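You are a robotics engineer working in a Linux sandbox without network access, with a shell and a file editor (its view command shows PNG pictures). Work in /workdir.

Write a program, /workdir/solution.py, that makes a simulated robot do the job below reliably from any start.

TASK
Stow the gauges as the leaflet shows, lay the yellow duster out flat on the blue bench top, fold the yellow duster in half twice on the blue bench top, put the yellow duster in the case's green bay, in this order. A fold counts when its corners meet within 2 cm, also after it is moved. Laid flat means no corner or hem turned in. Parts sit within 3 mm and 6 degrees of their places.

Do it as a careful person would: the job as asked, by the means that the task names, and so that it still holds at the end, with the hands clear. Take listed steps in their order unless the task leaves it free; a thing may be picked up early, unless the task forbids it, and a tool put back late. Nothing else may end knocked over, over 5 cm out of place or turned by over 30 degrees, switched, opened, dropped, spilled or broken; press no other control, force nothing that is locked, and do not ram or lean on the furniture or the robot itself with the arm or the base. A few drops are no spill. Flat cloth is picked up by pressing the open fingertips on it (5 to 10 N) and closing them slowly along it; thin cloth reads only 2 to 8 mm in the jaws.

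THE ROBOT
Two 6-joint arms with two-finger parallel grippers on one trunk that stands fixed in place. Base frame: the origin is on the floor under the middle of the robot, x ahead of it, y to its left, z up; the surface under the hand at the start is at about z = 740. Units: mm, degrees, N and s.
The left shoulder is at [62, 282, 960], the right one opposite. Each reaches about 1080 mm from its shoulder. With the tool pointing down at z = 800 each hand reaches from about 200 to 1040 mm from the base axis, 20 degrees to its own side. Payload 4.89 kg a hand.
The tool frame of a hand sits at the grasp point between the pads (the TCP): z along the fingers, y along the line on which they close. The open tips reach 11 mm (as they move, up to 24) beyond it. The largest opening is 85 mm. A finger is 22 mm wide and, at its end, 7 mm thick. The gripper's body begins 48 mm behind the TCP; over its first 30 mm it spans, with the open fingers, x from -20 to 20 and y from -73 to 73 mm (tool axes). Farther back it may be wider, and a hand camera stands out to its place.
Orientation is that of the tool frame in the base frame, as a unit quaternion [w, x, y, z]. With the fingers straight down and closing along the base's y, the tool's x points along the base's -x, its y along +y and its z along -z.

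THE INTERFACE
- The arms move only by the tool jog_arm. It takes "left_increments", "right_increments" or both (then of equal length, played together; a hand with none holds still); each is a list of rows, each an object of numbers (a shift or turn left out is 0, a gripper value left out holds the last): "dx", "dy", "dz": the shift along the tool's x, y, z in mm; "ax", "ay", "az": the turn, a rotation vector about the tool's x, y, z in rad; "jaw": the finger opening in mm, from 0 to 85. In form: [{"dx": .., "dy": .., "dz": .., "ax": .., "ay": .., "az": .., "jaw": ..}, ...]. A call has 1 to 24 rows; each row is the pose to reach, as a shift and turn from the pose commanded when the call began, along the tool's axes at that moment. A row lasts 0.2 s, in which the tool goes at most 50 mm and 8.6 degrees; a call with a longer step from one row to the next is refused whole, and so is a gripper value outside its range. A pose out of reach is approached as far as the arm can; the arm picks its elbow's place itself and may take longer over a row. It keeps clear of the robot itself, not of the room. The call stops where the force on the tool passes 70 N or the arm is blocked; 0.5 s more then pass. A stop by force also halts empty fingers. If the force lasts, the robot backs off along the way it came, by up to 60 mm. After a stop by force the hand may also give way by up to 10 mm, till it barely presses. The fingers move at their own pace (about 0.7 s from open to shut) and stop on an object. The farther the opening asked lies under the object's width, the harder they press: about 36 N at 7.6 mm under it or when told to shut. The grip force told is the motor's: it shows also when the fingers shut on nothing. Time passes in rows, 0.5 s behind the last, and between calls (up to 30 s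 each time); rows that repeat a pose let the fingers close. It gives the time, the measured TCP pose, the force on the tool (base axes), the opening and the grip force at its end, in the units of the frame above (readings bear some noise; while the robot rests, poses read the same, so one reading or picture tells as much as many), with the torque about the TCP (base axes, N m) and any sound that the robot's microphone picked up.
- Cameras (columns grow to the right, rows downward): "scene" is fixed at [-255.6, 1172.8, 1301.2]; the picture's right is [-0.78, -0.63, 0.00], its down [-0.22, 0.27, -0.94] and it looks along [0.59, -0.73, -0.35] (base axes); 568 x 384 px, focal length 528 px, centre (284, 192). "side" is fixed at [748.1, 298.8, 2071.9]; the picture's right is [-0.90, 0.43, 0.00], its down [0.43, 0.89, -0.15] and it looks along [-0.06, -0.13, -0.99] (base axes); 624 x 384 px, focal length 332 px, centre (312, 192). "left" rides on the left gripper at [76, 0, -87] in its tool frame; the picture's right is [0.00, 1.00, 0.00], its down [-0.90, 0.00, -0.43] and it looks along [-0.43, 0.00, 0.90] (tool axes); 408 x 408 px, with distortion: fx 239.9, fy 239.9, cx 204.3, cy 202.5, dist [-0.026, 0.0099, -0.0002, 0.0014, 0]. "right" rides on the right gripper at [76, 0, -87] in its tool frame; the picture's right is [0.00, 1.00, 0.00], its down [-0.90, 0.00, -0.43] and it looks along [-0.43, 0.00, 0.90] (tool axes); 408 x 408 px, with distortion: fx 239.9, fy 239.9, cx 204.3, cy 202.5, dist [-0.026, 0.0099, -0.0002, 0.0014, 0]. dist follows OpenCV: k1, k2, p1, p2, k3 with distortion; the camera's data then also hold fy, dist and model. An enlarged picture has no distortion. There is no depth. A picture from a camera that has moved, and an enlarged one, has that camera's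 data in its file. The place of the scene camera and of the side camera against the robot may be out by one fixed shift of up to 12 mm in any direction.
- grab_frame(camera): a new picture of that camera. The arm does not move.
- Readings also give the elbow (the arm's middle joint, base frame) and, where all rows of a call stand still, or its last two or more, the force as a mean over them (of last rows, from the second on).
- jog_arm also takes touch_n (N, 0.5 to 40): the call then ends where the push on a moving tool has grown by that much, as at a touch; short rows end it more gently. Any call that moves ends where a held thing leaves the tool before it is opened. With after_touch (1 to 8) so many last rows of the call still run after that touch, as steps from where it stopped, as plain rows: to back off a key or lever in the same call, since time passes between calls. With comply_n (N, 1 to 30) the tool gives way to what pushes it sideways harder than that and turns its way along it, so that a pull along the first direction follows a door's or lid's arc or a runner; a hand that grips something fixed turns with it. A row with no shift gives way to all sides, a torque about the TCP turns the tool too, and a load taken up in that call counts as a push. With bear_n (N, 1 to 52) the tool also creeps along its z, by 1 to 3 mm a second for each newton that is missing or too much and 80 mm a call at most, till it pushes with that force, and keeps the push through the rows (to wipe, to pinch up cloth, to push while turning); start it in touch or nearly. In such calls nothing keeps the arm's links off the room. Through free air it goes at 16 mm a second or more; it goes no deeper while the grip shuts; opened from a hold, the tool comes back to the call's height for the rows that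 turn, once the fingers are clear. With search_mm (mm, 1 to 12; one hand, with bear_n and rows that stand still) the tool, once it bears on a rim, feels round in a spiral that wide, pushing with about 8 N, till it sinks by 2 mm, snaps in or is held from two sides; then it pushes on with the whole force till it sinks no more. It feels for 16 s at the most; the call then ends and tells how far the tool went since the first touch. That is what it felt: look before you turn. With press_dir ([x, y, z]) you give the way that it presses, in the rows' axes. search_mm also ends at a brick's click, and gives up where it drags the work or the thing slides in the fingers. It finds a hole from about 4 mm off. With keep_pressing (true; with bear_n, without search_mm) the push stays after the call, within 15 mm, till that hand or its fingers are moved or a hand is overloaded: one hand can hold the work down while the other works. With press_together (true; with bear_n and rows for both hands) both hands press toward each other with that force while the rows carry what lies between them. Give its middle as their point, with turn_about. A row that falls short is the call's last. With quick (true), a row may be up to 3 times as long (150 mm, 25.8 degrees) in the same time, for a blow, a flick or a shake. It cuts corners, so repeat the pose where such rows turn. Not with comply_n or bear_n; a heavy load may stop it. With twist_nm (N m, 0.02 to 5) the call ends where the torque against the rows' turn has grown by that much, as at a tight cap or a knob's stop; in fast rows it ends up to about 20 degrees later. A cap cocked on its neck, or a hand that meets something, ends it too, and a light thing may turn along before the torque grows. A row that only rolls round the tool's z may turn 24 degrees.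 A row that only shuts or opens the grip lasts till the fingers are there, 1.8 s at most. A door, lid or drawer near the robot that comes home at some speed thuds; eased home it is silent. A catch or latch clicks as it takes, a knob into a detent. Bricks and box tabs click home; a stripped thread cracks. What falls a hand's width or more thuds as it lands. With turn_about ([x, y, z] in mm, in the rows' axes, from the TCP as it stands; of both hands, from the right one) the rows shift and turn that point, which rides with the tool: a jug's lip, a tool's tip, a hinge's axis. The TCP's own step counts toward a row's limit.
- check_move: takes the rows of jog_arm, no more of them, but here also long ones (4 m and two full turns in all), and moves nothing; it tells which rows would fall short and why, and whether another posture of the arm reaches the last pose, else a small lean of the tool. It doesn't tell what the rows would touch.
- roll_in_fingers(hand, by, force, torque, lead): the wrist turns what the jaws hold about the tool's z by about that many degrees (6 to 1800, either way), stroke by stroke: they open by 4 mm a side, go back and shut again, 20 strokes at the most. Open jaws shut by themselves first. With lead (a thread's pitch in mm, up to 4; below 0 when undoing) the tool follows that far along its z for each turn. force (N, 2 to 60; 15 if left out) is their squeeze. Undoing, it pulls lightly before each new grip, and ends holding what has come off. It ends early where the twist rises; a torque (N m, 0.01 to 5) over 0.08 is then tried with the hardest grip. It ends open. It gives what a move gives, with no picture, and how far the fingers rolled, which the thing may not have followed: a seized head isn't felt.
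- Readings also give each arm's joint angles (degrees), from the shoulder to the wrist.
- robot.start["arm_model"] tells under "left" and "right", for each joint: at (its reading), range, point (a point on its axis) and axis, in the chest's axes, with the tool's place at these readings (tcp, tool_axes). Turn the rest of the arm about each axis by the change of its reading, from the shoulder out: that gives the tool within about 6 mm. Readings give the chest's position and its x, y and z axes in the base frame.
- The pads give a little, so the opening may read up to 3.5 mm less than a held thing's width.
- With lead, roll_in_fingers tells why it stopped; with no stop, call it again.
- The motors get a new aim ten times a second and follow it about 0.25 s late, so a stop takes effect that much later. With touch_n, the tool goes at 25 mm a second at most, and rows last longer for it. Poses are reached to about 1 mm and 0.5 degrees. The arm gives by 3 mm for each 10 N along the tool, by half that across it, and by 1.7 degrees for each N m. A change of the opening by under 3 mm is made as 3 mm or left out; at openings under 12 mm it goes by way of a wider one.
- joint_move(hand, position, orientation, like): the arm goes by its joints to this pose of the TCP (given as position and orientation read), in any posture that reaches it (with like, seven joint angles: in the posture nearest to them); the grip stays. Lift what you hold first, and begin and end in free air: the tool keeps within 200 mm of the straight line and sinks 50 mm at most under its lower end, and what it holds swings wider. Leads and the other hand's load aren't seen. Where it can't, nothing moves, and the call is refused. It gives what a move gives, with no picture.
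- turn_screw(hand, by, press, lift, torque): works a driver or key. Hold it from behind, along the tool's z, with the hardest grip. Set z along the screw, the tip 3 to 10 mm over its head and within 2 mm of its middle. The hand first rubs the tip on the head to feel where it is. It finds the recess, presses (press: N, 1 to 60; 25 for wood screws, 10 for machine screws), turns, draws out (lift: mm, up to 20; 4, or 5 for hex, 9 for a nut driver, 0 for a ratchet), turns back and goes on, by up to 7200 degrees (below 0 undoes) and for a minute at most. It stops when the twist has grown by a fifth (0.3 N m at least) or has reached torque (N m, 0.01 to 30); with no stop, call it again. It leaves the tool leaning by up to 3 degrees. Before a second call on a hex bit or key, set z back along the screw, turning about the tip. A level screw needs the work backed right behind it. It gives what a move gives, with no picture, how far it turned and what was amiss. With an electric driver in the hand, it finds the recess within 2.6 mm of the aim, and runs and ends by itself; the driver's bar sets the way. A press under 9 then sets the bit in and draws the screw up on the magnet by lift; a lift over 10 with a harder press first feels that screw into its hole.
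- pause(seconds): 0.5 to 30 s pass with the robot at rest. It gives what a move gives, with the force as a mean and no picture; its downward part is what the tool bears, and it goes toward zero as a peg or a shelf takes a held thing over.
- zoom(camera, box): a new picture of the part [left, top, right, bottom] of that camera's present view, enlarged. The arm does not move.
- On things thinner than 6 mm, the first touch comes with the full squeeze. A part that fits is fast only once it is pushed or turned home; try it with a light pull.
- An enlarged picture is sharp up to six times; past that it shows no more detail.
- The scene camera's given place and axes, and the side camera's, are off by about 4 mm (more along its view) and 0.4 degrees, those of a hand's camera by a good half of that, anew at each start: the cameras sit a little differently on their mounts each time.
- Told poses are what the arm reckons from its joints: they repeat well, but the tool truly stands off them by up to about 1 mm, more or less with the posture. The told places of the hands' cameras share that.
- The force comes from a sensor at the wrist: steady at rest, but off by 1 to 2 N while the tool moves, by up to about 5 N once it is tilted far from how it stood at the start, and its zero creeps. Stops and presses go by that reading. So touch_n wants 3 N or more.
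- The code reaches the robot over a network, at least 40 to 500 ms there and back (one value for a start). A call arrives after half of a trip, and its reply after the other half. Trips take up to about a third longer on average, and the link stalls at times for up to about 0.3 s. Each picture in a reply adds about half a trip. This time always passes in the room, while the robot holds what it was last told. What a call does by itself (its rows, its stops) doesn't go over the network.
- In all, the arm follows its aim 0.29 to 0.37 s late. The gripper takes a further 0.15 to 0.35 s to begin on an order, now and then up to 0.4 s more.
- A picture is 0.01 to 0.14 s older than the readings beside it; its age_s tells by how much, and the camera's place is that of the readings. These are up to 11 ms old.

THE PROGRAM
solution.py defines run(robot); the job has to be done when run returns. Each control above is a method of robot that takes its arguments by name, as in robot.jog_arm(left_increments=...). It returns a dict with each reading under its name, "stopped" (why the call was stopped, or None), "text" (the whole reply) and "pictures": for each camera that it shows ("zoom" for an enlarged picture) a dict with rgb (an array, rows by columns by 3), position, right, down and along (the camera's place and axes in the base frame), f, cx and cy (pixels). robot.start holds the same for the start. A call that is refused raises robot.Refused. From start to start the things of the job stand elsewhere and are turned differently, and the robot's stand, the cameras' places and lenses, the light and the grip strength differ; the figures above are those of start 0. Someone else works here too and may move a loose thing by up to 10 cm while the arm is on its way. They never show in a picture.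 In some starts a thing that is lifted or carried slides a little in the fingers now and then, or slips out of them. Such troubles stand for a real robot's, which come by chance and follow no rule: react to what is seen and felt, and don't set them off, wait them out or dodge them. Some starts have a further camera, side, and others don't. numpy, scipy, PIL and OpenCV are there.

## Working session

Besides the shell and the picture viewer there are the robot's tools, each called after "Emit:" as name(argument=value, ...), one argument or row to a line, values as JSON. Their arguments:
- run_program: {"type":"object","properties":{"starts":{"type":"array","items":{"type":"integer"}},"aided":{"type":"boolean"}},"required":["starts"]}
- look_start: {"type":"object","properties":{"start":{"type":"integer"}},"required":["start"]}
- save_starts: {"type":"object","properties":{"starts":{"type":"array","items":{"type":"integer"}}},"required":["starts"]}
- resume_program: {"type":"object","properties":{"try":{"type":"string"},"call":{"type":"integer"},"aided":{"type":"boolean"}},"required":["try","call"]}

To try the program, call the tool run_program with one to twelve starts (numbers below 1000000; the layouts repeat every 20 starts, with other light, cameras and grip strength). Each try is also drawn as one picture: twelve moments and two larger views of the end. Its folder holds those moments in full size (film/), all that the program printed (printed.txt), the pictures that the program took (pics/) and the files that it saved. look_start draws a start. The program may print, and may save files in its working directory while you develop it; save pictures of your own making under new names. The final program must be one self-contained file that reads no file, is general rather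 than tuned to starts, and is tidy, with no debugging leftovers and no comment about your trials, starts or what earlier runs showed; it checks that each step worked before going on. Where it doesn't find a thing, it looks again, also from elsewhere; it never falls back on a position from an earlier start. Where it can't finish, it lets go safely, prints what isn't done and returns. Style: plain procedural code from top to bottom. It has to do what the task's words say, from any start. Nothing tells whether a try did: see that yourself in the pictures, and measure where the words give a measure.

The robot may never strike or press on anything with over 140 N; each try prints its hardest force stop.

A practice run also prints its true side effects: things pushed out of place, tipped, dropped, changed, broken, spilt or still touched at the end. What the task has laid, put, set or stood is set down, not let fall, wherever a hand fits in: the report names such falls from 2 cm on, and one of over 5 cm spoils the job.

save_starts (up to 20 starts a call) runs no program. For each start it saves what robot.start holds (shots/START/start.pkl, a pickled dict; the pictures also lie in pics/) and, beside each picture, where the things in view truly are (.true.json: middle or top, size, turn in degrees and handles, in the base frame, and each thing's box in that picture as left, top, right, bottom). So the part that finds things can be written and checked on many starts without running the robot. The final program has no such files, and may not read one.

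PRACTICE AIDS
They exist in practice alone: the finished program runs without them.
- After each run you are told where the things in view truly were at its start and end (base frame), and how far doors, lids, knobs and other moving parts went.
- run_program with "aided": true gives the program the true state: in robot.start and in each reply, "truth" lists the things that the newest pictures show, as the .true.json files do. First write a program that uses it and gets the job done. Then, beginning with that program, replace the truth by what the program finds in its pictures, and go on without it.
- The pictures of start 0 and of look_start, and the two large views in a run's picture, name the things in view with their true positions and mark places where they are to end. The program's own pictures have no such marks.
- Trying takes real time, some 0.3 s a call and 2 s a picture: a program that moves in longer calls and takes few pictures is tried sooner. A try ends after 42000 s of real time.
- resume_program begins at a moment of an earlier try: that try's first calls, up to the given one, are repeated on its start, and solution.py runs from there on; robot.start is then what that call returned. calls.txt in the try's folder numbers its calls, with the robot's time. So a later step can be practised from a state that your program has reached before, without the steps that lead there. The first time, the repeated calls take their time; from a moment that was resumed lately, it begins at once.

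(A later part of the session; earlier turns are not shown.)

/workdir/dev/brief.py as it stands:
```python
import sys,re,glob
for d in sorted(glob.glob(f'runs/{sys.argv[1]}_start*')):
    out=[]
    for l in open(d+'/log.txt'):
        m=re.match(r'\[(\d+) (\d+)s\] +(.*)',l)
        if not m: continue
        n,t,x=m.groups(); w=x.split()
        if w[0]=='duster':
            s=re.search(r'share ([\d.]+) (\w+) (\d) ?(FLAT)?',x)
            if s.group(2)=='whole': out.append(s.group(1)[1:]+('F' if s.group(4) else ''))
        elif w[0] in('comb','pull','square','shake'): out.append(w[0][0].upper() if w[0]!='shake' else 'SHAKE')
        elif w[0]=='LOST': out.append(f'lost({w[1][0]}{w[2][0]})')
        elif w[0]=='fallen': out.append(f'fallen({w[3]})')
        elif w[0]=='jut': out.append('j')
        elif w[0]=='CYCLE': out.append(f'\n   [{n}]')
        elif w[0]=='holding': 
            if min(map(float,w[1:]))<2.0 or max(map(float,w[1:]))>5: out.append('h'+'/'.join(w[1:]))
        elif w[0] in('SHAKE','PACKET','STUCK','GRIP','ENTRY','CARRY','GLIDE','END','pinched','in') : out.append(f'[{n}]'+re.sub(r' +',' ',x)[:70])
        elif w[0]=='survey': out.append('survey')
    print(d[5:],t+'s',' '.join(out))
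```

Emit:
run_program(
  starts=[200,204,205,207,210,212,214,215,217,219,223,226],
)

```text
start 200: the program ran to its end; ended at 629 s after 340 calls; force stops 0; side effects: none; picture: runs/063_start200/film.png
truly, at the start (base frame, mm): small setting ring middle [951.0, -281.0, 748.0], turned 18.0 degrees; small master plug middle [671.0, 99.0, 762.0], turned -42.0 degrees; middle setting ring middle [690.0, -266.0, 748.0], turned 68.0 degrees; middle master plug middle [533.0, 42.0, 762.0], turned -50.0 degrees; large setting ring middle [712.0, -359.0, 748.0], turned -179.0 degrees; large master plug middle [598.0, 218.0, 762.0], turned -51.0 degrees; small vee block middle [839.0, 69.0, 755.0], turned -6.0 degrees; small vee block middle [755.0, 74.0, 755.0], turned 121.0 degrees; cylinder square middle [672.0, 142.0, 763.0], turned 0.0 degrees; yellow duster middle [698.0, 438.0, 754.0], its own corners [[749.0, 485.0, 742.0], [801.0, 394.0, 763.0], [651.0, 297.0, 741.0], [611.0, 515.0, 741.0]], 42% lying open; blue bench top top [800.0, 90.0, 740.0], turned -90.0 degrees; case's green bay top [593.0, -120.0, 750.0], turned -90.0 degrees; wooden case middle [665.0, -120.0, 757.0], turned -90.0 degrees
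truly, at the end (base frame, mm): small setting ring middle [717.0, -56.0, 770.0], turned -12.0 degrees; small master plug middle [812.0, -58.0, 772.0], turned 47.0 degrees; middle setting ring middle [717.0, -116.0, 770.0], turned 113.0 degrees; middle master plug middle [812.0, -120.0, 772.0], turned -50.0 degrees; large setting ring middle [717.0, -182.0, 770.0], turned -179.0 degrees; large master plug middle [812.0, -182.0, 772.0], turned -51.0 degrees; small vee block middle [766.0, -86.0, 765.0], turned 90.0 degrees; small vee block middle [766.0, -154.0, 765.0], turned 90.0 degrees; cylinder square middle [766.0, -199.0, 773.0], turned 0.0 degrees; yellow duster middle [595.0, -117.0, 755.0], its own corners [[655.0, -195.0, 753.0], [661.0, -184.0, 752.0], [659.0, -186.0, 751.0], [659.0, -182.0, 756.0]], 26% lying open; blue bench top top [800.0, 90.0, 740.0], turned -90.0 degrees; case's green bay top [593.0, -120.0, 750.0], turned -90.0 degrees
Done: the gauges are stowed, and the duster lies folded in the bay.

start 204: the program ran to its end; ended at 564 s after 283 calls; force stops 0; side effects: none; picture: runs/063_start204/film.png
truly, at the start (base frame, mm): small setting ring middle [580.0, -391.0, 748.0], turned 80.0 degrees; small master plug middle [671.0, 78.0, 762.0], turned -5.0 degrees; middle setting ring middle [750.0, -312.0, 748.0], turned -102.0 degrees; middle master plug middle [713.0, 3.0, 762.0], turned 23.0 degrees; large setting ring middle [733.0, -388.0, 748.0], turned -25.0 degrees; large master plug middle [804.0, 79.0, 762.0], turned -121.0 degrees; small vee block middle [648.0, 4.0, 755.0], turned 168.0 degrees; small vee block middle [584.0, 21.0, 755.0], turned -154.0 degrees; cylinder square middle [830.0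, -87.0, 763.0], turned -147.0 degrees; yellow duster middle [634.0, 384.0, 757.0], its own corners [[671.0, 438.0, 743.0], [717.0, 382.0, 761.0], [628.0, 259.0, 741.0], [541.0, 448.0, 741.0]], 38% lying open; blue bench top top [800.0, 40.0, 740.0], turned -90.0 degrees; case's green bay top [554.0, -160.0, 750.0], turned -88.0 degrees; wooden case middle [625.0, -157.0, 757.0], turned -88.0 degrees
truly, at the end (base frame, mm): small setting ring middle [674.0, -91.0, 770.0], turned 79.0 degrees; small master plug middle [769.0, -89.0, 772.0], turned -5.0 degrees; middle setting ring middle [676.0, -151.0, 770.0], turned -86.0 degrees; middle master plug middle [772.0, -151.0, 772.0], turned 23.0 degrees; large setting ring middle [679.0, -216.0, 770.0], turned -56.0 degrees; large master plug middle [774.0, -213.0, 772.0], turned -120.0 degrees; small vee block middle [725.0, -119.0, 765.0], turned 92.0 degrees; small vee block middle [727.0, -187.0, 765.0], turned -88.0 degrees; cylinder square middle [728.0, -231.0, 773.0], turned -148.0 degrees; yellow duster middle [555.0, -153.0, 754.0], its own corners [[622.0, -221.0, 752.0], [625.0, -218.0, 751.0], [620.0, -219.0, 755.0], [618.0, -225.0, 753.0]], 27% lying open; blue bench top top [800.0, 40.0, 740.0], turned -90.0 degrees; case's green bay top [553.0, -160.0, 750.0], turned -88.0 degrees
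Done: the gauges are stowed, and the duster lies folded in the bay.

start 205: the program ran to its end; ended at 643 s after 353 calls; force stops 0; side effects: none; picture: runs/063_start205/film.png
truly, at the start (base frame, mm): small setting ring middle [612.0, -496.0, 748.0], turned 178.0 degrees; small master plug middle [646.0, -29.0, 762.0], turned -142.0 degrees; middle setting ring middle [712.0, -432.0, 748.0], turned -172.0 degrees; middle master plug middle [758.0, -10.0, 762.0], turned -21.0 degrees; large setting ring middle [953.0, -418.0, 748.0], turned 62.0 degrees; large master plug middle [558.0, -118.0, 762.0], turned -87.0 degrees; small vee block middle [832.0, 42.0, 755.0], turned 144.0 degrees; small vee block middle [666.0, -135.0, 755.0], turned 162.0 degrees; cylinder square middle [799.0, -21.0, 763.0], turned 84.0 degrees; yellow duster middle [695.0, 292.0, 754.0], its own corners [[732.0, 368.0, 741.0], [775.0, 257.0, 757.0], [696.0, 136.0, 741.0], [574.0, 354.0, 741.0]], 44% lying open; blue bench top top [800.0, -60.0, 740.0], turned -90.0 degrees; case's green bay top [593.0, -270.0, 750.0], turned -90.0 degrees; wooden case middle [665.0, -270.0, 757.0], turned -90.0 degrees
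truly, at the end (base frame, mm): small setting ring middle [717.0, -206.0, 770.0], turned 178.0 degrees; small master plug middle [812.0, -208.0, 772.0], turned -141.0 degrees; middle setting ring middle [717.0, -266.0, 770.0], turned -171.0 degrees; middle master plug middle [812.0, -270.0, 772.0], turned -6.0 degrees; large setting ring middle [717.0, -332.0, 770.0], turned 61.0 degrees; large master plug middle [812.0, -332.0, 772.0], turned -162.0 degrees; small vee block middle [766.0, -304.0, 765.0], turned 90.0 degrees; small vee block middle [766.0, -236.0, 765.0], turned 89.0 degrees; cylinder square middle [766.0, -348.0, 773.0], turned 84.0 degrees; yellow duster middle [594.0, -270.0, 754.0], its own corners [[659.0, -341.0, 759.0], [658.0, -342.0, 753.0], [663.0, -333.0, 751.0], [665.0, -326.0, 751.0]], 26% lying open; blue bench top top [800.0, -60.0, 740.0], turned -90.0 degrees; case's green bay top [593.0, -270.0, 750.0], turned -90.0 degrees; wooden case middle [665.0, -270.0, 757.0], turned -90.0 degrees
Done: the gauges are stowed, and the duster lies folded in the bay.

start 207: the program ran to its end; ended at 818 s after 409 calls; force stops 0; side effects: none; picture: runs/063_start207/film.png
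truly, at the start (base frame, mm): small setting ring middle [747.0, -319.0, 748.0], turned -34.0 degrees; small master plug middle [623.0, 27.0, 762.0], turned 44.0 degrees; middle setting ring middle [523.0, -291.0, 748.0], turned 146.0 degrees; middle master plug middle [775.0, -108.0, 762.0], turned 130.0 degrees; large setting ring middle [755.0, -400.0, 748.0], turned 124.0 degrees; large master plug middle [577.0, 229.0, 762.0], turned 86.0 degrees; small vee block middle [460.0, 34.0, 755.0], turned 128.0 degrees; small vee block middle [664.0, 265.0, 755.0], turned -129.0 degrees; cylinder square middle [640.0, 184.0, 763.0], turned -170.0 degrees; yellow duster middle [537.0, 424.0, 759.0], its own corners [[580.0, 470.0, 741.0], [623.0, 381.0, 753.0], [520.0, 304.0, 741.0], [494.0, 476.0, 741.0]], 33% lying open; blue bench top top [700.0, 90.0, 740.0], turned -90.0 degrees; case's green bay top [493.0, -120.0, 750.0], turned -90.0 degrees; wooden case middle [565.0, -120.0, 757.0], turned -90.0 degrees; leaflet middle [913.0, -78.0, 873.0], turned -92.0 degrees
truly, at the end (base frame, mm): small setting ring middle [617.0, -56.0, 770.0], turned 29.0 degrees; small master plug middle [712.0, -58.0, 772.0], turned 43.0 degrees; middle setting ring middle [617.0, -116.0, 770.0], turned 146.0 degrees; middle master plug middle [712.0, -120.0, 772.0], turned 131.0 degrees; large setting ring middle [617.0, -182.0, 770.0], turned 169.0 degrees; large master plug middle [712.0, -182.0, 772.0], turned -171.0 degrees; small vee block middle [666.0, -86.0, 765.0], turned 90.0 degrees; small vee block middle [667.0, -154.0, 765.0], turned -90.0 degrees; cylinder square middle [666.0, -198.0, 773.0], turned -170.0 degrees; yellow duster middle [494.0, -121.0, 756.0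], its own corners [[554.0, -190.0, 755.0], [557.0, -192.0, 753.0], [559.0, -191.0, 752.0], [556.0, -187.0, 756.0]], 25% lying open; blue bench top top [700.0, 90.0, 740.0], turned -90.0 degrees; case's green bay top [494.0, -120.0, 750.0], turned -90.0 degrees
Done: the gauges are stowed, and the duster lies folded in the bay.

start 210: the program ran to its end; ended at 804 s after 376 calls; force stops 0; side effects: none; picture: runs/063_start210/film.png
truly, at the start (base frame, mm): small setting ring middle [727.0, -362.0, 748.0], turned -158.0 degrees; small master plug middle [556.0, -84.0, 762.0], turned 21.0 degrees; middle setting ring middle [786.0, -272.0, 748.0], turned -39.0 degrees; middle master plug middle [491.0, -71.0, 762.0], turned -105.0 degrees; large setting ring middle [635.0, -512.0, 748.0], turned 117.0 degrees; large master plug middle [689.0, 90.0, 762.0], turned -153.0 degrees; small vee block middle [774.0, -47.0, 755.0], turned -116.0 degrees; small vee block middle [499.0, 38.0, 755.0], turned -168.0 degrees; cylinder square middle [638.0, -63.0, 763.0], turned -112.0 degrees; yellow duster middle [560.0, 357.0, 754.0], its own corners [[590.0, 425.0, 741.0], [656.0, 367.0, 748.0], [596.0, 219.0, 741.0], [395.0, 365.0, 741.0]], 50% lying open; blue bench top top [700.0, -10.0, 740.0], turned -90.0 degrees; case's green bay top [494.0, -220.0, 750.0], turned -90.0 degrees; wooden case middle [565.0, -220.0, 757.0], turned -90.0 degrees
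truly, at the end (base frame, mm): small setting ring middle [618.0, -156.0, 770.0], turned -113.0 degrees; small master plug middle [712.0, -157.0, 772.0], turned 21.0 degrees; middle setting ring middle [618.0, -216.0, 770.0], turned -39.0 degrees; middle master plug middle [712.0, -219.0, 772.0], turned -105.0 degrees; large setting ring middle [618.0, -282.0, 770.0], turned 117.0 degrees; large master plug middle [712.0, -282.0, 772.0], turned -153.0 degrees; small vee block middle [667.0, -185.0, 765.0], turned -89.0 degrees; small vee block middle [667.0, -254.0, 765.0], turned -89.0 degrees; cylinder square middle [667.0, -298.0, 773.0], turned -112.0 degrees; yellow duster middle [494.0, -215.0, 754.0], its own corners [[558.0, -281.0, 753.0], [561.0, -279.0, 751.0], [558.0, -285.0, 756.0], [556.0, -285.0, 755.0]], 27% lying open; blue bench top top [700.0, -10.0, 740.0], turned -90.0 degrees; case's green bay top [494.0, -220.0, 750.0], turned -90.0 degrees; wooden case middle [565.0, -220.0, 757.0], turned -90.0 degrees
Done: the gauges are stowed, and the duster lies folded in the bay.

start 212: the program ran to its end; ended at 565 s after 309 calls; force stops 0; side effects: none; picture: runs/063_start212/film.png
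truly, at the start (base frame, mm): small setting ring middle [455.0, -373.0, 748.0], turned 110.0 degrees; small master plug middle [776.0, -133.0, 762.0], turned -101.0 degrees; middle setting ring middle [530.0, -382.0, 748.0], turned -125.0 degrees; middle master plug middle [751.0, 49.0, 762.0], turned 93.0 degrees; large setting ring middle [645.0, -456.0, 748.0], turned 48.0 degrees; large master plug middle [555.0, 49.0, 762.0], turned 67.0 degrees; small vee block middle [679.0, 66.0, 755.0], turned -123.0 degrees; small vee block middle [706.0, -25.0, 755.0], turned 16.0 degrees; cylinder square middle [673.0, -94.0, 763.0], turned 176.0 degrees; yellow duster middle [558.0, 403.0, 758.0], its own corners [[607.0, 446.0, 742.0], [584.0, 332.0, 775.0], [516.0, 273.0, 741.0], [526.0, 469.0, 741.0]], 35% lying open; blue bench top top [700.0, -10.0, 740.0], turned -90.0 degrees; case's green bay top [493.0, -220.0, 750.0], turned -90.0 degrees; wooden case middle [565.0, -220.0, 757.0], turned -90.0 degrees; leaflet middle [924.0, -114.0, 873.0], turned -88.0 degrees
truly, at the end (base frame, mm): small setting ring middle [617.0, -156.0, 770.0], turned 111.0 degrees; small master plug middle [712.0, -158.0, 772.0], turned -101.0 degrees; middle setting ring middle [617.0, -216.0, 770.0], turned -125.0 degrees; middle master plug middle [712.0, -220.0, 772.0], turned 93.0 degrees; large setting ring middle [617.0, -282.0, 770.0], turned 49.0 degrees; large master plug middle [713.0, -282.0, 772.0], turned 66.0 degrees; small vee block middle [666.0, -255.0, 765.0], turned -90.0 degrees; small vee block middle [667.0, -186.0, 765.0], turned 90.0 degrees; cylinder square middle [666.0, -298.0, 773.0], turned -94.0 degrees; yellow duster middle [496.0, -214.0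, 754.0], its own corners [[559.0, -284.0, 753.0], [559.0, -281.0, 751.0], [557.0, -286.0, 755.0], [557.0, -288.0, 753.0]], 26% lying open; blue bench top top [700.0, -10.0, 740.0], turned -90.0 degrees; case's green bay top [494.0, -220.0, 750.0], turned -90.0 degrees; wooden case middle [565.0, -220.0, 757.0], turned -90.0 degrees
truly, parts that move: bar lathe emergency stop switch slides from 0 (shut) to 12 (open) mm: 0 at the start, 0 to 0 on the way, 0 at the end
Done: the gauges are stowed, and the duster lies folded in the bay.

start 214: the program ran to its end; ended at 660 s after 297 calls; force stops 0; side effects: none; picture: runs/063_start214/film.png
truly, at the start (base frame, mm): small setting ring middle [611.0, -116.0, 748.0], turned -24.0 degrees; small master plug middle [638.0, 47.0, 762.0], turned -108.0 degrees; middle setting ring middle [734.0, -416.0, 748.0], turned -106.0 degrees; middle master plug middle [716.0, -28.0, 762.0], turned 180.0 degrees; large setting ring middle [628.0, -468.0, 748.0], turned 30.0 degrees; large master plug middle [747.0, -134.0, 762.0], turned -140.0 degrees; small vee block middle [885.0, -184.0, 755.0], turned -3.0 degrees; small vee block middle [726.0, 17.0, 755.0], turned 1.0 degrees; cylinder square middle [833.0, -94.0, 763.0], turned 56.0 degrees; yellow duster middle [671.0, 281.0, 753.0], its own corners [[698.0, 356.0, 741.0], [733.0, 264.0, 757.0], [710.0, 141.0, 741.0], [533.0, 314.0, 741.0]], 44% lying open; blue bench top top [800.0, -60.0, 740.0], turned -90.0 degrees; case's green bay top [593.0, -270.0, 750.0], turned -90.0 degrees; wooden case middle [665.0, -270.0, 757.0], turned -90.0 degrees
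truly, at the end (base frame, mm): small setting ring middle [717.0, -206.0, 770.0], turned -23.0 degrees; small master plug middle [813.0, -208.0, 772.0], turned -108.0 degrees; middle setting ring middle [718.0, -266.0, 770.0], turned -135.0 degrees; middle master plug middle [812.0, -270.0, 772.0], turned 104.0 degrees; large setting ring middle [717.0, -332.0, 770.0], turned 31.0 degrees; large master plug middle [813.0, -332.0, 772.0], turned -140.0 degrees; small vee block middle [767.0, -236.0, 765.0], turned -89.0 degrees; small vee block middle [767.0, -304.0, 765.0], turned 90.0 degrees; cylinder square middle [766.0, -348.0, 773.0], turned 57.0 degrees; yellow duster middle [596.0, -266.0, 754.0], its own corners [[657.0, -337.0, 753.0], [656.0, -339.0, 752.0], [658.0, -334.0, 751.0], [657.0, -336.0, 755.0]], 26% lying open; blue bench top top [800.0, -60.0, 740.0], turned -90.0 degrees; case's green bay top [594.0, -270.0, 750.0], turned -90.0 degrees; wooden case middle [665.0, -270.0, 757.0], turned -90.0 degrees
Done: the gauges are stowed, and the duster lies folded in the bay.

start 215: the program ran to its end; ended at 609 s after 321 calls; force stops 0; side effects: none; picture: runs/063_start215/film.png
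truly, at the start (base frame, mm): small setting ring middle [736.0, -406.0, 748.0], turned -75.0 degrees; small master plug middle [729.0, 129.0, 762.0], turned -41.0 degrees; middle setting ring middle [849.0, -373.0, 748.0], turned -10.0 degrees; middle master plug middle [811.0, 16.0, 762.0], turned 127.0 degrees; large setting ring middle [806.0, -445.0, 748.0], turned -7.0 degrees; large master plug middle [706.0, -39.0, 762.0], turned -29.0 degrees; small vee block middle [596.0, -75.0, 755.0], turned 134.0 degrees; small vee block middle [614.0, 50.0, 755.0], turned -3.0 degrees; cylinder square middle [827.0, 166.0, 763.0], turned -157.0 degrees; yellow duster middle [606.0, 302.0, 754.0], its own corners [[636.0, 369.0, 741.0], [718.0, 311.0, 756.0], [600.0, 146.0, 741.0], [541.0, 358.0, 741.0]], 42% lying open; blue bench top top [800.0, -10.0, 740.0], turned -90.0 degrees; case's green bay top [593.0, -220.0, 750.0], turned -90.0 degrees; wooden case middle [665.0, -220.0, 757.0], turned -90.0 degrees
truly, at the end (base frame, mm): small setting ring middle [717.0, -156.0, 770.0], turned -75.0 degrees; small master plug middle [812.0, -158.0, 772.0], turned -41.0 degrees; middle setting ring middle [717.0, -216.0, 770.0], turned -10.0 degrees; middle master plug middle [812.0, -220.0, 772.0], turned 127.0 degrees; large setting ring middle [717.0, -282.0, 770.0], turned -8.0 degrees; large master plug middle [812.0, -282.0, 772.0], turned -28.0 degrees; small vee block middle [766.0, -186.0, 765.0], turned 90.0 degrees; small vee block middle [766.0, -253.0, 765.0], turned -90.0 degrees; cylinder square middle [766.0, -298.0, 773.0], turned -157.0 degrees; yellow duster middle [591.0, -214.0, 754.0], its own corners [[664.0, -271.0, 751.0], [656.0, -283.0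, 756.0], [653.0, -287.0, 754.0], [662.0, -278.0, 751.0]], 28% lying open; blue bench top top [800.0, -10.0, 740.0], turned -90.0 degrees; case's green bay top [593.0, -220.0, 750.0], turned -90.0 degrees; wooden case middle [665.0, -220.0, 757.0], turned -90.0 degrees
Done: the gauges are stowed, and the duster lies folded in the bay.

start 217: the program ran to its end; ended at 550 s after 299 calls; force stops 0; side effects: none; picture: runs/063_start217/film.png
truly, at the start (base frame, mm): small setting ring middle [731.0, -457.0, 748.0], turned 170.0 degrees; small master plug middle [646.0, -308.0, 762.0], turned -168.0 degrees; middle setting ring middle [728.0, -344.0, 748.0], turned 126.0 degrees; middle master plug middle [584.0, 112.0, 762.0], turned 70.0 degrees; large setting ring middle [471.0, -444.0, 748.0], turned -78.0 degrees; large master plug middle [467.0, -18.0, 762.0], turned -22.0 degrees; small vee block middle [614.0, -18.0, 755.0], turned -10.0 degrees; small vee block middle [782.0, -63.0, 755.0], turned 26.0 degrees; cylinder square middle [471.0, 144.0, 763.0], turned -27.0 degrees; yellow duster middle [566.0, 436.0, 755.0], its own corners [[622.0, 476.0, 741.0], [610.0, 362.0, 741.0], [550.0, 306.0, 741.0], [433.0, 508.0, 741.0]], 44% lying open; blue bench top top [700.0, 40.0, 740.0], turned -90.0 degrees; case's green bay top [493.0, -170.0, 750.0], turned -90.0 degrees; wooden case middle [565.0, -170.0, 757.0], turned -90.0 degrees; leaflet middle [929.0, -39.0, 873.0], turned -90.0 degrees
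truly, at the end (base frame, mm): small setting ring middle [617.0, -106.0, 770.0], turned 170.0 degrees; small master plug middle [712.0, -108.0, 772.0], turned -168.0 degrees; middle setting ring middle [617.0, -166.0, 770.0], turned 126.0 degrees; middle master plug middle [712.0, -170.0, 772.0], turned 70.0 degrees; large setting ring middle [617.0, -232.0, 770.0], turned -81.0 degrees; large master plug middle [713.0, -232.0, 772.0], turned -22.0 degrees; small vee block middle [666.0, -204.0, 765.0], turned -91.0 degrees; small vee block middle [666.0, -136.0, 765.0], turned 89.0 degrees; cylinder square middle [666.0, -248.0, 773.0], turned -27.0 degrees; yellow duster middle [494.0, -165.0, 754.0], its own corners [[555.0, -231.0, 756.0], [554.0, -240.0, 754.0], [561.0, -234.0, 753.0], [560.0, -231.0, 751.0]], 27% lying open; blue bench top top [700.0, 40.0, 740.0], turned -90.0 degrees; case's green bay top [494.0, -170.0, 750.0], turned -90.0 degrees; wooden case middle [565.0, -170.0, 757.0], turned -90.0 degrees
Done: the gauges are stowed, and the duster lies folded in the bay.

start 219: the program ran to its end; ended at 864 s after 412 calls; force stops 0; side effects: none; picture: runs/063_start219/film.png
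truly, at the start (base frame, mm): small setting ring middle [824.0, -180.0, 748.0], turned 61.0 degrees; small master plug middle [831.0, 23.0, 762.0], turned 83.0 degrees; middle setting ring middle [713.0, -311.0, 748.0], turned 80.0 degrees; middle master plug middle [611.0, 40.0, 762.0], turned 52.0 degrees; large setting ring middle [806.0, -449.0, 748.0], turned 100.0 degrees; large master plug middle [557.0, 88.0, 762.0], turned 71.0 degrees; small vee block middle [796.0, 99.0, 755.0], turned 41.0 degrees; small vee block middle [625.0, -27.0, 755.0], turned -47.0 degrees; cylinder square middle [692.0, 230.0, 763.0], turned 65.0 degrees; yellow duster middle [647.0, 409.0, 754.0], its own corners [[676.0, 456.0, 741.0], [760.0, 397.0, 772.0], [623.0, 262.0, 741.0], [580.0, 473.0, 741.0]], 38% lying open; blue bench top top [750.0, 40.0, 740.0], turned -90.0 degrees; case's green bay top [543.0, -170.0, 750.0], turned -90.0 degrees; wooden case middle [615.0, -170.0, 757.0], turned -90.0 degrees; leaflet middle [975.0, -153.0, 873.0], turned -93.0 degrees
truly, at the end (base frame, mm): small setting ring middle [667.0, -106.0, 770.0], turned 61.0 degrees; small master plug middle [763.0, -108.0, 772.0], turned 87.0 degrees; middle setting ring middle [668.0, -166.0, 770.0], turned 139.0 degrees; middle master plug middle [763.0, -170.0, 772.0], turned 51.0 degrees; large setting ring middle [668.0, -232.0, 770.0], turned 100.0 degrees; large master plug middle [763.0, -232.0, 772.0], turned 70.0 degrees; small vee block middle [717.0, -203.0, 765.0], turned -90.0 degrees; small vee block middle [717.0, -136.0, 765.0], turned -90.0 degrees; cylinder square middle [717.0, -248.0, 773.0], turned 66.0 degrees; yellow duster middle [544.0, -167.0, 754.0], its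 own corners [[605.0, -233.0, 751.0], [612.0, -233.0, 757.0], [612.0, -237.0, 756.0], [602.0, -239.0, 751.0]], 27% lying open; blue bench top top [750.0, 40.0, 740.0], turned -90.0 degrees; case's green bay top [544.0, -170.0, 750.0], turned -90.0 degrees; wooden case middle [616.0, -170.0, 757.0], turned -90.0 degrees
Done: the gauges are stowed, and the duster lies folded in the bay.

start 223: the program ran to its end; ended at 1398 s after 546 calls; force stops 0; side effects: none; picture: runs/063_start223/film.png
truly, at the start (base frame, mm): small setting ring middle [886.0, -508.0, 748.0], turned -129.0 degrees; small master plug middle [924.0, 7.0, 762.0], turned 84.0 degrees; middle setting ring middle [767.0, -399.0, 748.0], turned 41.0 degrees; middle master plug middle [755.0, -51.0, 762.0], turned -165.0 degrees; large setting ring middle [917.0, -386.0, 748.0], turned -139.0 degrees; large master plug middle [585.0, 101.0, 762.0], turned 139.0 degrees; small vee block middle [878.0, 87.0, 755.0], turned 28.0 degrees; small vee block middle [847.0, 3.0, 755.0], turned 30.0 degrees; cylinder square middle [652.0, -16.0, 763.0], turned 32.0 degrees; yellow duster middle [685.0, 361.0, 757.0], its own corners [[695.0, 430.0, 741.0], [768.0, 355.0, 751.0], [741.0, 236.0, 741.0], [610.0, 389.0, 741.0]], 34% lying open; blue bench top top [850.0, -10.0, 740.0], turned -90.0 degrees; case's green bay top [656.0, -227.0, 750.0], turned -90.0 degrees; wooden case middle [728.0, -226.0, 757.0], turned -90.0 degrees
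truly, at the end (base frame, mm): small setting ring middle [780.0, -162.0, 770.0], turned -128.0 degrees; small master plug middle [875.0, -163.0, 772.0], turned 84.0 degrees; middle setting ring middle [780.0, -222.0, 770.0], turned 41.0 degrees; middle master plug middle [875.0, -225.0, 772.0], turned -166.0 degrees; large setting ring middle [781.0, -287.0, 770.0], turned -139.0 degrees; large master plug middle [876.0, -287.0, 772.0], turned 138.0 degrees; small vee block middle [830.0, -259.0, 765.0], turned 90.0 degrees; small vee block middle [829.0, -191.0, 765.0], turned -90.0 degrees; cylinder square middle [830.0, -303.0, 773.0], turned 32.0 degrees; yellow duster middle [659.0, -221.0, 754.0], its own corners [[721.0, -292.0, 761.0], [720.0, -297.0, 752.0], [722.0, -294.0, 751.0], [725.0, -286.0, 751.0]], 26% lying open; blue bench top top [850.0, -10.0, 740.0], turned -90.0 degrees; case's green bay top [657.0, -227.0, 750.0], turned -89.0 degrees
Done: the gauges are stowed, and the duster lies folded in the bay.

start 226: the program ran to its end; ended at 785 s after 371 calls; force stops 0; side effects: none; picture: runs/063_start226/film.png
truly, at the start (base frame, mm): small setting ring middle [756.0, -338.0, 748.0], turned -141.0 degrees; small master plug middle [690.0, 47.0, 762.0], turned 13.0 degrees; middle setting ring middle [591.0, -418.0, 748.0], turned -70.0 degrees; middle master plug middle [766.0, 48.0, 762.0], turned 90.0 degrees; large setting ring middle [851.0, -337.0, 748.0], turned -168.0 degrees; large master plug middle [568.0, 29.0, 762.0], turned -10.0 degrees; small vee block middle [626.0, 14.0, 755.0], turned 18.0 degrees; small vee block middle [656.0, 128.0, 755.0], turned -72.0 degrees; cylinder square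 middle [688.0, 181.0, 763.0], turned 135.0 degrees; yellow duster middle [630.0, 411.0, 754.0], its own corners [[686.0, 475.0, 741.0], [710.0, 356.0, 746.0], [607.0, 268.0, 741.0], [510.0, 503.0, 741.0]], 45% lying open; blue bench top top [750.0, 40.0, 740.0], turned -90.0 degrees; case's green bay top [570.0, -160.0, 750.0], turned -88.0 degrees; wooden case middle [641.0, -157.0, 757.0], turned -88.0 degrees
truly, at the end (base frame, mm): small setting ring middle [691.0, -91.0, 770.0], turned -144.0 degrees; small master plug middle [786.0, -89.0, 772.0], turned 68.0 degrees; middle setting ring middle [693.0, -151.0, 770.0], turned -79.0 degrees; middle master plug middle [788.0, -151.0, 772.0], turned 90.0 degrees; large setting ring middle [696.0, -217.0, 770.0], turned -167.0 degrees; large master plug middle [791.0, -213.0, 772.0], turned -10.0 degrees; small vee block middle [741.0, -119.0, 765.0], turned 92.0 degrees; small vee block middle [744.0, -187.0, 765.0], turned -88.0 degrees; cylinder square middle [746.0, -231.0, 773.0], turned 120.0 degrees; yellow duster middle [572.0, -156.0, 754.0], its own corners [[635.0, -223.0, 763.0], [636.0, -227.0, 755.0], [640.0, -223.0, 752.0], [639.0, -217.0, 751.0]], 28% lying open; blue bench top top [750.0, 40.0, 740.0], turned -90.0 degrees; case's green bay top [570.0, -160.0, 750.0], turned -88.0 degrees
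Done: the gauges are stowed, and the duster lies folded in the bay.
```

```bash
cd /workdir && python3 dev/brief.py 063; for s in 205 215; do echo == $s; grep -n -E "FLAT" runs/063_start$s/log.txt | cut -c1-150; sed -n '/FLAT/,$p' runs/063_start$s/log.txt | grep -v level | cut -c1-140; done
```

```text
063_start200 625s survey .41 C .65 S .66 P .86 P .97 P .98F .51 j .51 j .26 j .26 j .26 [338]in bay 81.22
063_start204 560s survey .38 C .64 P .77 C .99F .51 j .5 j .26 j .27 j .27 [281]in bay 83.47
063_start205 639s survey .39 C .64 S .65 P .74 C .82 P .97F C .0F .51 j .51 j .51 j .27 j .27 j .27 j .27 [351]in bay 79.18
063_start207 813s survey lost(lp) fallen(0.61) lost(sr) .32 C .42 C .44 P .56 S .56 C .61 C .77 C .92 P .98 C .99F .51 j .51 j .25 j .26 j .25 [407]in bay 81.1
063_start210 799s survey .49 C .71 S .72 P .84 P .9 P .87 S .87 P .89 S .89 P .85 C .97 S .98F .51 j .5 j .26 j .27 j .27 [374]in bay 84.43
063_start212 561s survey .34 C .4 C .69 S .7 P .71 C .98F .51 j .5 j .26 j .27 j .26 [307]in bay 84.95
063_start214 655s survey [129]GRIP FAILED 24.9 [ 0.19 0.4 -0.33] None .44 C .74 S .74 P .95 P .0F .51 j .51 j .26 j .27 j .26 [295]in bay 84.02
063_start215 605s survey .41 C .44 S .46 P .66 S .68 C .84 S .87 P .98F .5 j .5 j .26 j .27 j .27 [319]in bay 83.9
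063_start217 546s survey [139]GRIP FAILED 56.3 [ 0.02 0.02 10.19] stopped in row 11 (right hand): th .43 C .59 S .66 P .71 C .97 P .98F .5 j .5 j .26 j .26 j .26 [297]in bay 79.79
063_start219 859s survey lost(vb) fallen(0.73) [187]GRIP FAILED 19.1 [ 0.21 0.11 -0.34] None lost(vb) .37 C .52 P .56 S .54 P .72 S .72 C .86 P .99F .51 j .51 j .27 j .27 j .27 [410]in bay 80.69
063_start223 1392s survey [77]GRIP FAILED 5.6 [-0.57 -0.19 0.22] None .29 C .39 C .42 S .46 C .67 S .7 P .77 P .82 C .97F .49 j .5 j .29 [353]STUCK Stuck('the duster does not lie neatly folded in the bay')  .27 SHAKE .28 C .31 C .39 C .46 S .48 P .56 C .65 C .76 C .99F .51 j .5 j .5 j .27 j .27 j .27 [544]in bay 85.84
063_start226 780s survey lost(sp) fallen(0.61) fallen(0.53) [94]GRIP FAILED 8.9 [-0.53 0.48 0.28] None fallen(0.59) lost(mr) lost(lr) .44 C .83 S .85 C .98F .5 j .5 j .26 j .26 j .26 [369]in bay 83.46
== 205
96:[255 410s] duster [618.5  21.8] [288. 287.] 13.84 share 0.97 whole 4 FLAT None
99:[267 439s] duster [644.4  54.4] [290. 287.] 0.0 share 1.0 whole 4 FLAT None
[255 410s] duster [618.5  21.8] [288. 287.] 13.84 share 0.97 whole 4 FLAT None
[255 410s] comb 13.84
[267 439s] duster [644.4  54.4] [290. 287.] 0.0 share 1.0 whole 4 FLAT None
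[272 461s] holding 2.4 2.7
[275 473s] holding 2.4 2.7
[281 487s] duster [549.6   8.2] [291. 145.] 89.3 share 0.51 whole 3  None
[281 487s] jut -25.0 89.3 28.21
[291 506s] duster [578.3 -19.5] [289. 145.] 0.13 share 0.51 whole 3  None
[291 506s] front 452.0 308
[291 506s] jut 17.12 0.13 0.51
[302 522s] duster [574.5 -20.5] [288. 145.] 0.17 share 0.51 whole 3  None
[302 522s] front 452.0 306
[302 522s] jut 20.58 0.17 -0.46
[305 537s] clamped [2.9, -0.4, 4.8] [-1.4, 1.0, 4.9]
[306 539s] holding 2.7 2.7
[308 546s] holding 2.7 2.7
[314 560s] duster [648.1 -20.5] [151. 148.] -89.54 share 0.27 whole 4  None
[316 562s] case [ 665.32 -270.28   -0.15] 0.99 206
[316 562s] jut -122.42 180.46 -0.53
[329 590s] duster [509.9 -19.5] [151. 150.] -0.44 share 0.27 whole 4  None
[329 590s] front 452.0 251
[329 590s] jut 17.12 -0.44 0.52
[338 603s] duster [506.8 -19.8] [151. 150.] 0.72 share 0.27 whole 4  None
[338 603s] front 453.0 248
[338 603s] jut 21.84 0.72 0.18
[342 618s] clamped [-1.1, 0.0, 6.0]
[343 620s] holding 4.4
[344 625s] holding 4.4
[346 631s] holding 4.4
[351 639s] duster [ 590.7 -268.2] [153. 149.] -0.56 share 0.27 whole 4  None
[351 639s] in bay 79.18
== 215
101:[256 432s] duster [644.4  64.8] [289. 284.] 89.67 share 0.98 whole 4 FLAT None
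[256 432s] duster [644.4  64.8] [289. 284.] 89.67 share 0.98 whole 4 FLAT None
[261 451s] holding 2.9 2.9
[264 463s] holding 2.9 2.9
[270 477s] duster [548.7  57.6] [289. 145.] 89.8 share 0.5 whole 3  None
[270 477s] jut -24.0 89.8 77.56
[280 498s] duster [576.1 -18.2] [289. 144.] 0.48 share 0.5 whole 4  None
[280 498s] front 452.5 310
[280 498s] jut 19.62 0.48 1.77
[283 513s] clamped [1.2, 0.3, 5.4] [0.1, -0.4, 0.6]
[284 515s] holding 2.9 2.3
[286 523s] holding 2.3 2.3
[292 537s] duster [646.9 -15.7] [150. 147.] 87.64 share 0.26 whole 4  None
[294 540s] case [ 664.79 -219.67   -0.11] 0.97 206
[294 540s] jut -121.38 177.64 4.34
[307 568s] duster [506.7 -20.6] [151. 150.] 0.5 share 0.27 whole 3  None
[307 568s] front 452.0 236
[307 568s] jut 20.52 0.5 -0.57
[310 583s] clamped [1.7, -0.6, 5.9]
[311 585s] holding 3.9
[312 590s] holding 3.9
[314 597s] holding 3.9
[319 605s] duster [ 587.2 -210.7] [151. 150.] 88.99 share 0.27 whole 3  None
[319 605s] in bay 83.9
```

```bash
cd /workdir && sed -n '/FLAT/,/STUCK/p' runs/063_start223/log.txt | grep -v level | cut -c1-140 | head -24; ls runs/063_start223/*.jpg | sed 's/.*\///' | tr '\n' ' '; cat dev/sheet.py
```

```text
[312 701s] duster [696.5  97.4] [287. 282.] 3.21 share 0.97 whole 4 FLAT None
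[317 726s] holding 2.8 2.4
[320 739s] holding 2.8 2.4
[326 755s] duster [600.4  53. ] [288. 145.] -89.68 share 0.49 whole 3  None
[326 755s] jut -29.0 90.32 72.99
[339 786s] duster [624.4 -17.9] [289. 145.] -0.21 share 0.5 whole 3  None
[339 786s] front 502.0 308
[339 786s] jut 19.25 -0.21 2.09
[342 802s] clamped [0.0, 1.7, 2.4] [1.2, 0.4, 4.8]
[343 804s] holding 2.8 2.8
[345 813s] holding 2.4 2.8
[351 829s] duster [731.9 -55.2] [176. 173.] 14.37 share 0.29 whole 3  None
[353 832s] case [ 727.82 -225.74    0.44] 0.98 206
[353 832s] STUCK Stuck('the duster does not lie neatly folded in the bay') 
[473 1182s] duster [688.1 101.6] [289. 286.] 0.39 share 0.99 whole 4 FLAT None
[478 1202s] holding 2.4 2.4
[481 1215s] holding 2.4 2.4
[487 1231s] duster [598.6  53.6] [293. 145.] 89.54 share 0.51 whole 3  None
[487 1231s] jut -24.0 89.54 73.6
[497 1255s] duster [626.9 -18.3] [289. 145.] 0.0 share 0.5 whole 3  None
[497 1255s] front 501.5 308
[497 1255s] jut 17.09 0.0 1.72
[506 1273s] duster [624.5 -19.8] [286. 145.] -0.45 share 0.5 whole 3  None
[506 1273s] front 502.0 306
d216_seats.jpg d219_top.jpg d231_top.jpg d245_top.jpg d254_top.jpg d267_top.jpg d281_top.jpg d290_top.jpg d299_top.jpg d312_top.jpg d326_top.jpg d339_top.jpg d351_top.jpg d357_top.jpg d370_top.jpg d384_top.jpg d397_top.jpg d413_top.jpg d423_top.jpg d432_top.jpg d446_top.jpg d460_top.jpg d473_top.jpg d487_top.jpg d497_top.jpg d506_top.jpg d518_top.jpg d532_top.jpg d544_top.jpg import sys,glob,numpy as np,cv2
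from PIL import Image
def sheet(fs,out,cols=4,size=408,rot=False):
    ims=[]
    for f in fs:
        im=Image.open(f).convert('RGB') if isinstance(f,str) else Image.fromarray(f)
        w,h=im.size; s=size/max(w,h); im=np.array(im.resize((int(w*s),int(h*s)),Image.LANCZOS))
        if rot: im=im[::-1,::-1]
        im=np.ascontiguousarray(im)
        if isinstance(f,str): cv2.putText(im,f.split('/')[-1][:-4],(3,14),0,.45,(255,255,0),1)
        ims.append(im)
    H=max(i.shape[0] for i in ims); W=max(i.shape[1] for i in ims)
    ims=[np.pad(i,((0,H-i.shape[0]),(0,W-i.shape[1]),(0,0))) for i in ims]
    while len(ims)%cols: ims.append(ims[0]*0)
    Image.fromarray(np.vstack([np.hstack(ims[k:k+cols]) for k in range(0,len(ims),cols)])).save(out)
if __name__=='__main__':
    sheet(sys.argv[4:],sys.argv[1],int(sys.argv[2]),int(sys.argv[3]))
```

```bash
cd /workdir && python3 dev/sheet.py v/a.png 4 330 runs/063_start223/d{312,326,339,351}_top.jpg runs/063_start215/d{280,292,307,319}_top.jpg runs/063_start205/d{302,314,338,351}_top.jpg; sed -n '340,351p' runs/063_start223/calls.txt | cut -c1-260
```

```text
340 791.8 s jog_arm
341 796.5 s jog_arm
342 802.2 s jog_arm
343 804.3 s jog_arm
344 810.5 s jog_arm
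345 812.9 s jog_arm
346 815.5 s jog_arm
347 819.0 s jog_arm
348 821.1 s jog_arm
349 825.2 s jog_arm
350 829.1 s jog_arm
351 829.5 s zoom
```

View /workdir/v/a.png

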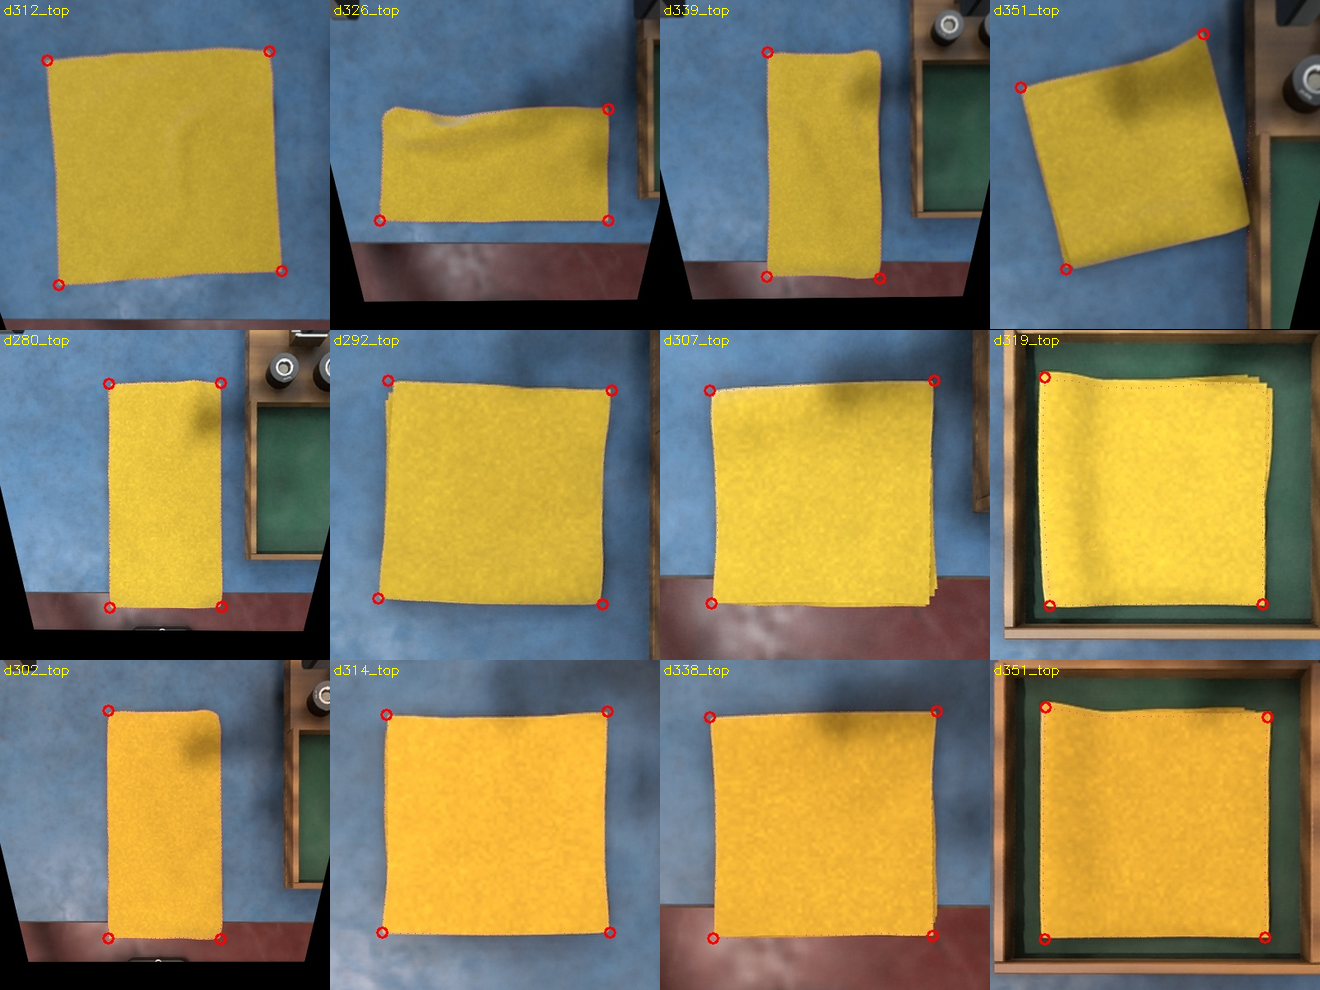

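```bash
cd /workdir && grep -A3 "STUCK" runs/063_start223/log.txt | cut -c1-150; ls runs/063_start223/film runs/063_start223/pics | tr '\n' ' ' | cut -c1-1500; cat dev/util.py; python3 dev/sheet.py v/a.png 3 400 runs/063_start223/d{351,357,370}_top.jpg
```

```text
[353 832s] STUCK Stuck('the duster does not lie neatly folded in the bay') 
[357 842s] duster [731.  -52.6] [171. 168.] 14.04 share 0.27 whole 3  None
[363 864s] shake out 2.0
[370 888s] duster [711.   65.5] [235. 132.] 15.15 share 0.28 whole 0  None
runs/063_start223/film: 00_0s.png 01_46s.png 02_101s.png 03_149s.png 04_215s.png 05_339s.png 06_469s.png 07_724s.png 08_846s.png 09_993s.png 10_1227s.png 11_1398s.png  runs/063_start223/pics: 000_left.json 000_left.png 000_right.json 000_right.png 000_scene.json 000_scene.png 000_side.json 000_side.png 001_left.json 001_left.png 002_right.json 002_right.png 006_left.json 006_left.png 007_right.json 007_right.png 009_left.json 009_left.png 010_right.json 010_right.png 013_left.json 013_left.png 014_right.json 014_right.png 016_left.json 016_left.png 017_right.json 017_right.png 020_left.json 020_left.png 021_right.json 021_right.png 023_left.json 023_left.png 024_right.json 024_right.png 028_zoom.json 028_zoom.png 031_zoom.json 031_zoom.png 033_zoom.json 033_zoom.png 036_zoom.json 036_zoom.png 041_zoom.json 041_zoom.png 045_zoom.json 045_zoom.png 046_zoom.json 046_zoom.png 055_zoom.json 055_zoom.png 062_zoom.json 062_zoom.png 075_zoom.json 075_zoom.png 080_zoom.json 080_zoom.png 084_zoom.json 084_zoom.png 085_zoom.json 085_zoom.png 092_zoom.json 092_zoom.png 101_zoom.json 101_zoom.png 103_zoom.json 103_zoom.png 108_zoom.json 108_zoom.png 111_zoom.json 111_zoom.png 112_zoom.json 112_zoom.png 119_zoom.json 119_zoom.png 125_zoom.json 125_zoom.png 137_zoom.json 137_zoom.png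 142_zoom.json 142_zoom.png 146_zoom.json 146_zoom.png 147_zoom.json 147_zoom.png 154_zoom.json 154_zoom.png 160_zoom.json 160_zoom.png 171_zoom.json 171_zoom.png 176_zoom.json 176_zoom.png 179_zoom.json 179_zoo
import json,numpy as np,cv2,pickle,glob
from PIL import Image
def load(f):
    p=json.load(open(f[:-4]+'.json')); p={k:(np.array(v,float) if isinstance(v,list) else v) for k,v in p.items()}
    p['rgb']=np.array(Image.open(f).convert('RGB')); return p
def project(p,P):
    q=np.asarray(P,float)-p['position']; z=q@p['along']; x=q@p['right']/z; y=q@p['down']/z
    if 'dist' in p:
        k1,k2,p1,p2,k3=p['dist']; r=x*x+y*y; s=1+k1*r+k2*r*r+k3*r**3
        x,y=x*s+2*p1*x*y+p2*(r+2*x*x),y*s+p1*(r+2*y*y)+2*p2*x*y
    return np.stack([p['cx']+p['f']*x,p['cy']+p.get('fy',p['f'])*y],-1)
def ortho(p,c,half,res,z,yaw=0):
    hx,hy=(half,half) if np.isscalar(half) else half
    a,b=np.meshgrid(np.arange(hx,-hx,-res),np.arange(hy,-hy,-res),indexing='ij')
    cs,sn=np.cos(np.radians(yaw)),np.sin(np.radians(yaw))
    P=np.stack([c[0]+cs*a-sn*b,c[1]+sn*a+cs*b,a*0+z],-1)
    uv=project(p,P).astype(np.float32)
    return cv2.remap(p['rgb'],uv[...,0],uv[...,1],cv2.INTER_CUBIC)
def truth(i):
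    T={}
    for f in sorted(glob.glob(f'shots/{i}/pics/*.true.json')):
        for t in json.load(open(f))['things']: T[(t['name'],tuple(t.get('centre',t.get('top'))))]=t
    return list(T.values())
def zoom_of(run,n):
    calls=[int(l.split()[0]) for l in open(f'runs/{run}/calls.txt') if l.strip().endswith('zoom')]
    fs=sorted(glob.glob(f'runs/{run}/pics/*_zoom.png'),key=lambda f:int(f.split('/')[-1].split('_')[0]))
    return load(fs[calls.index(n)])
```

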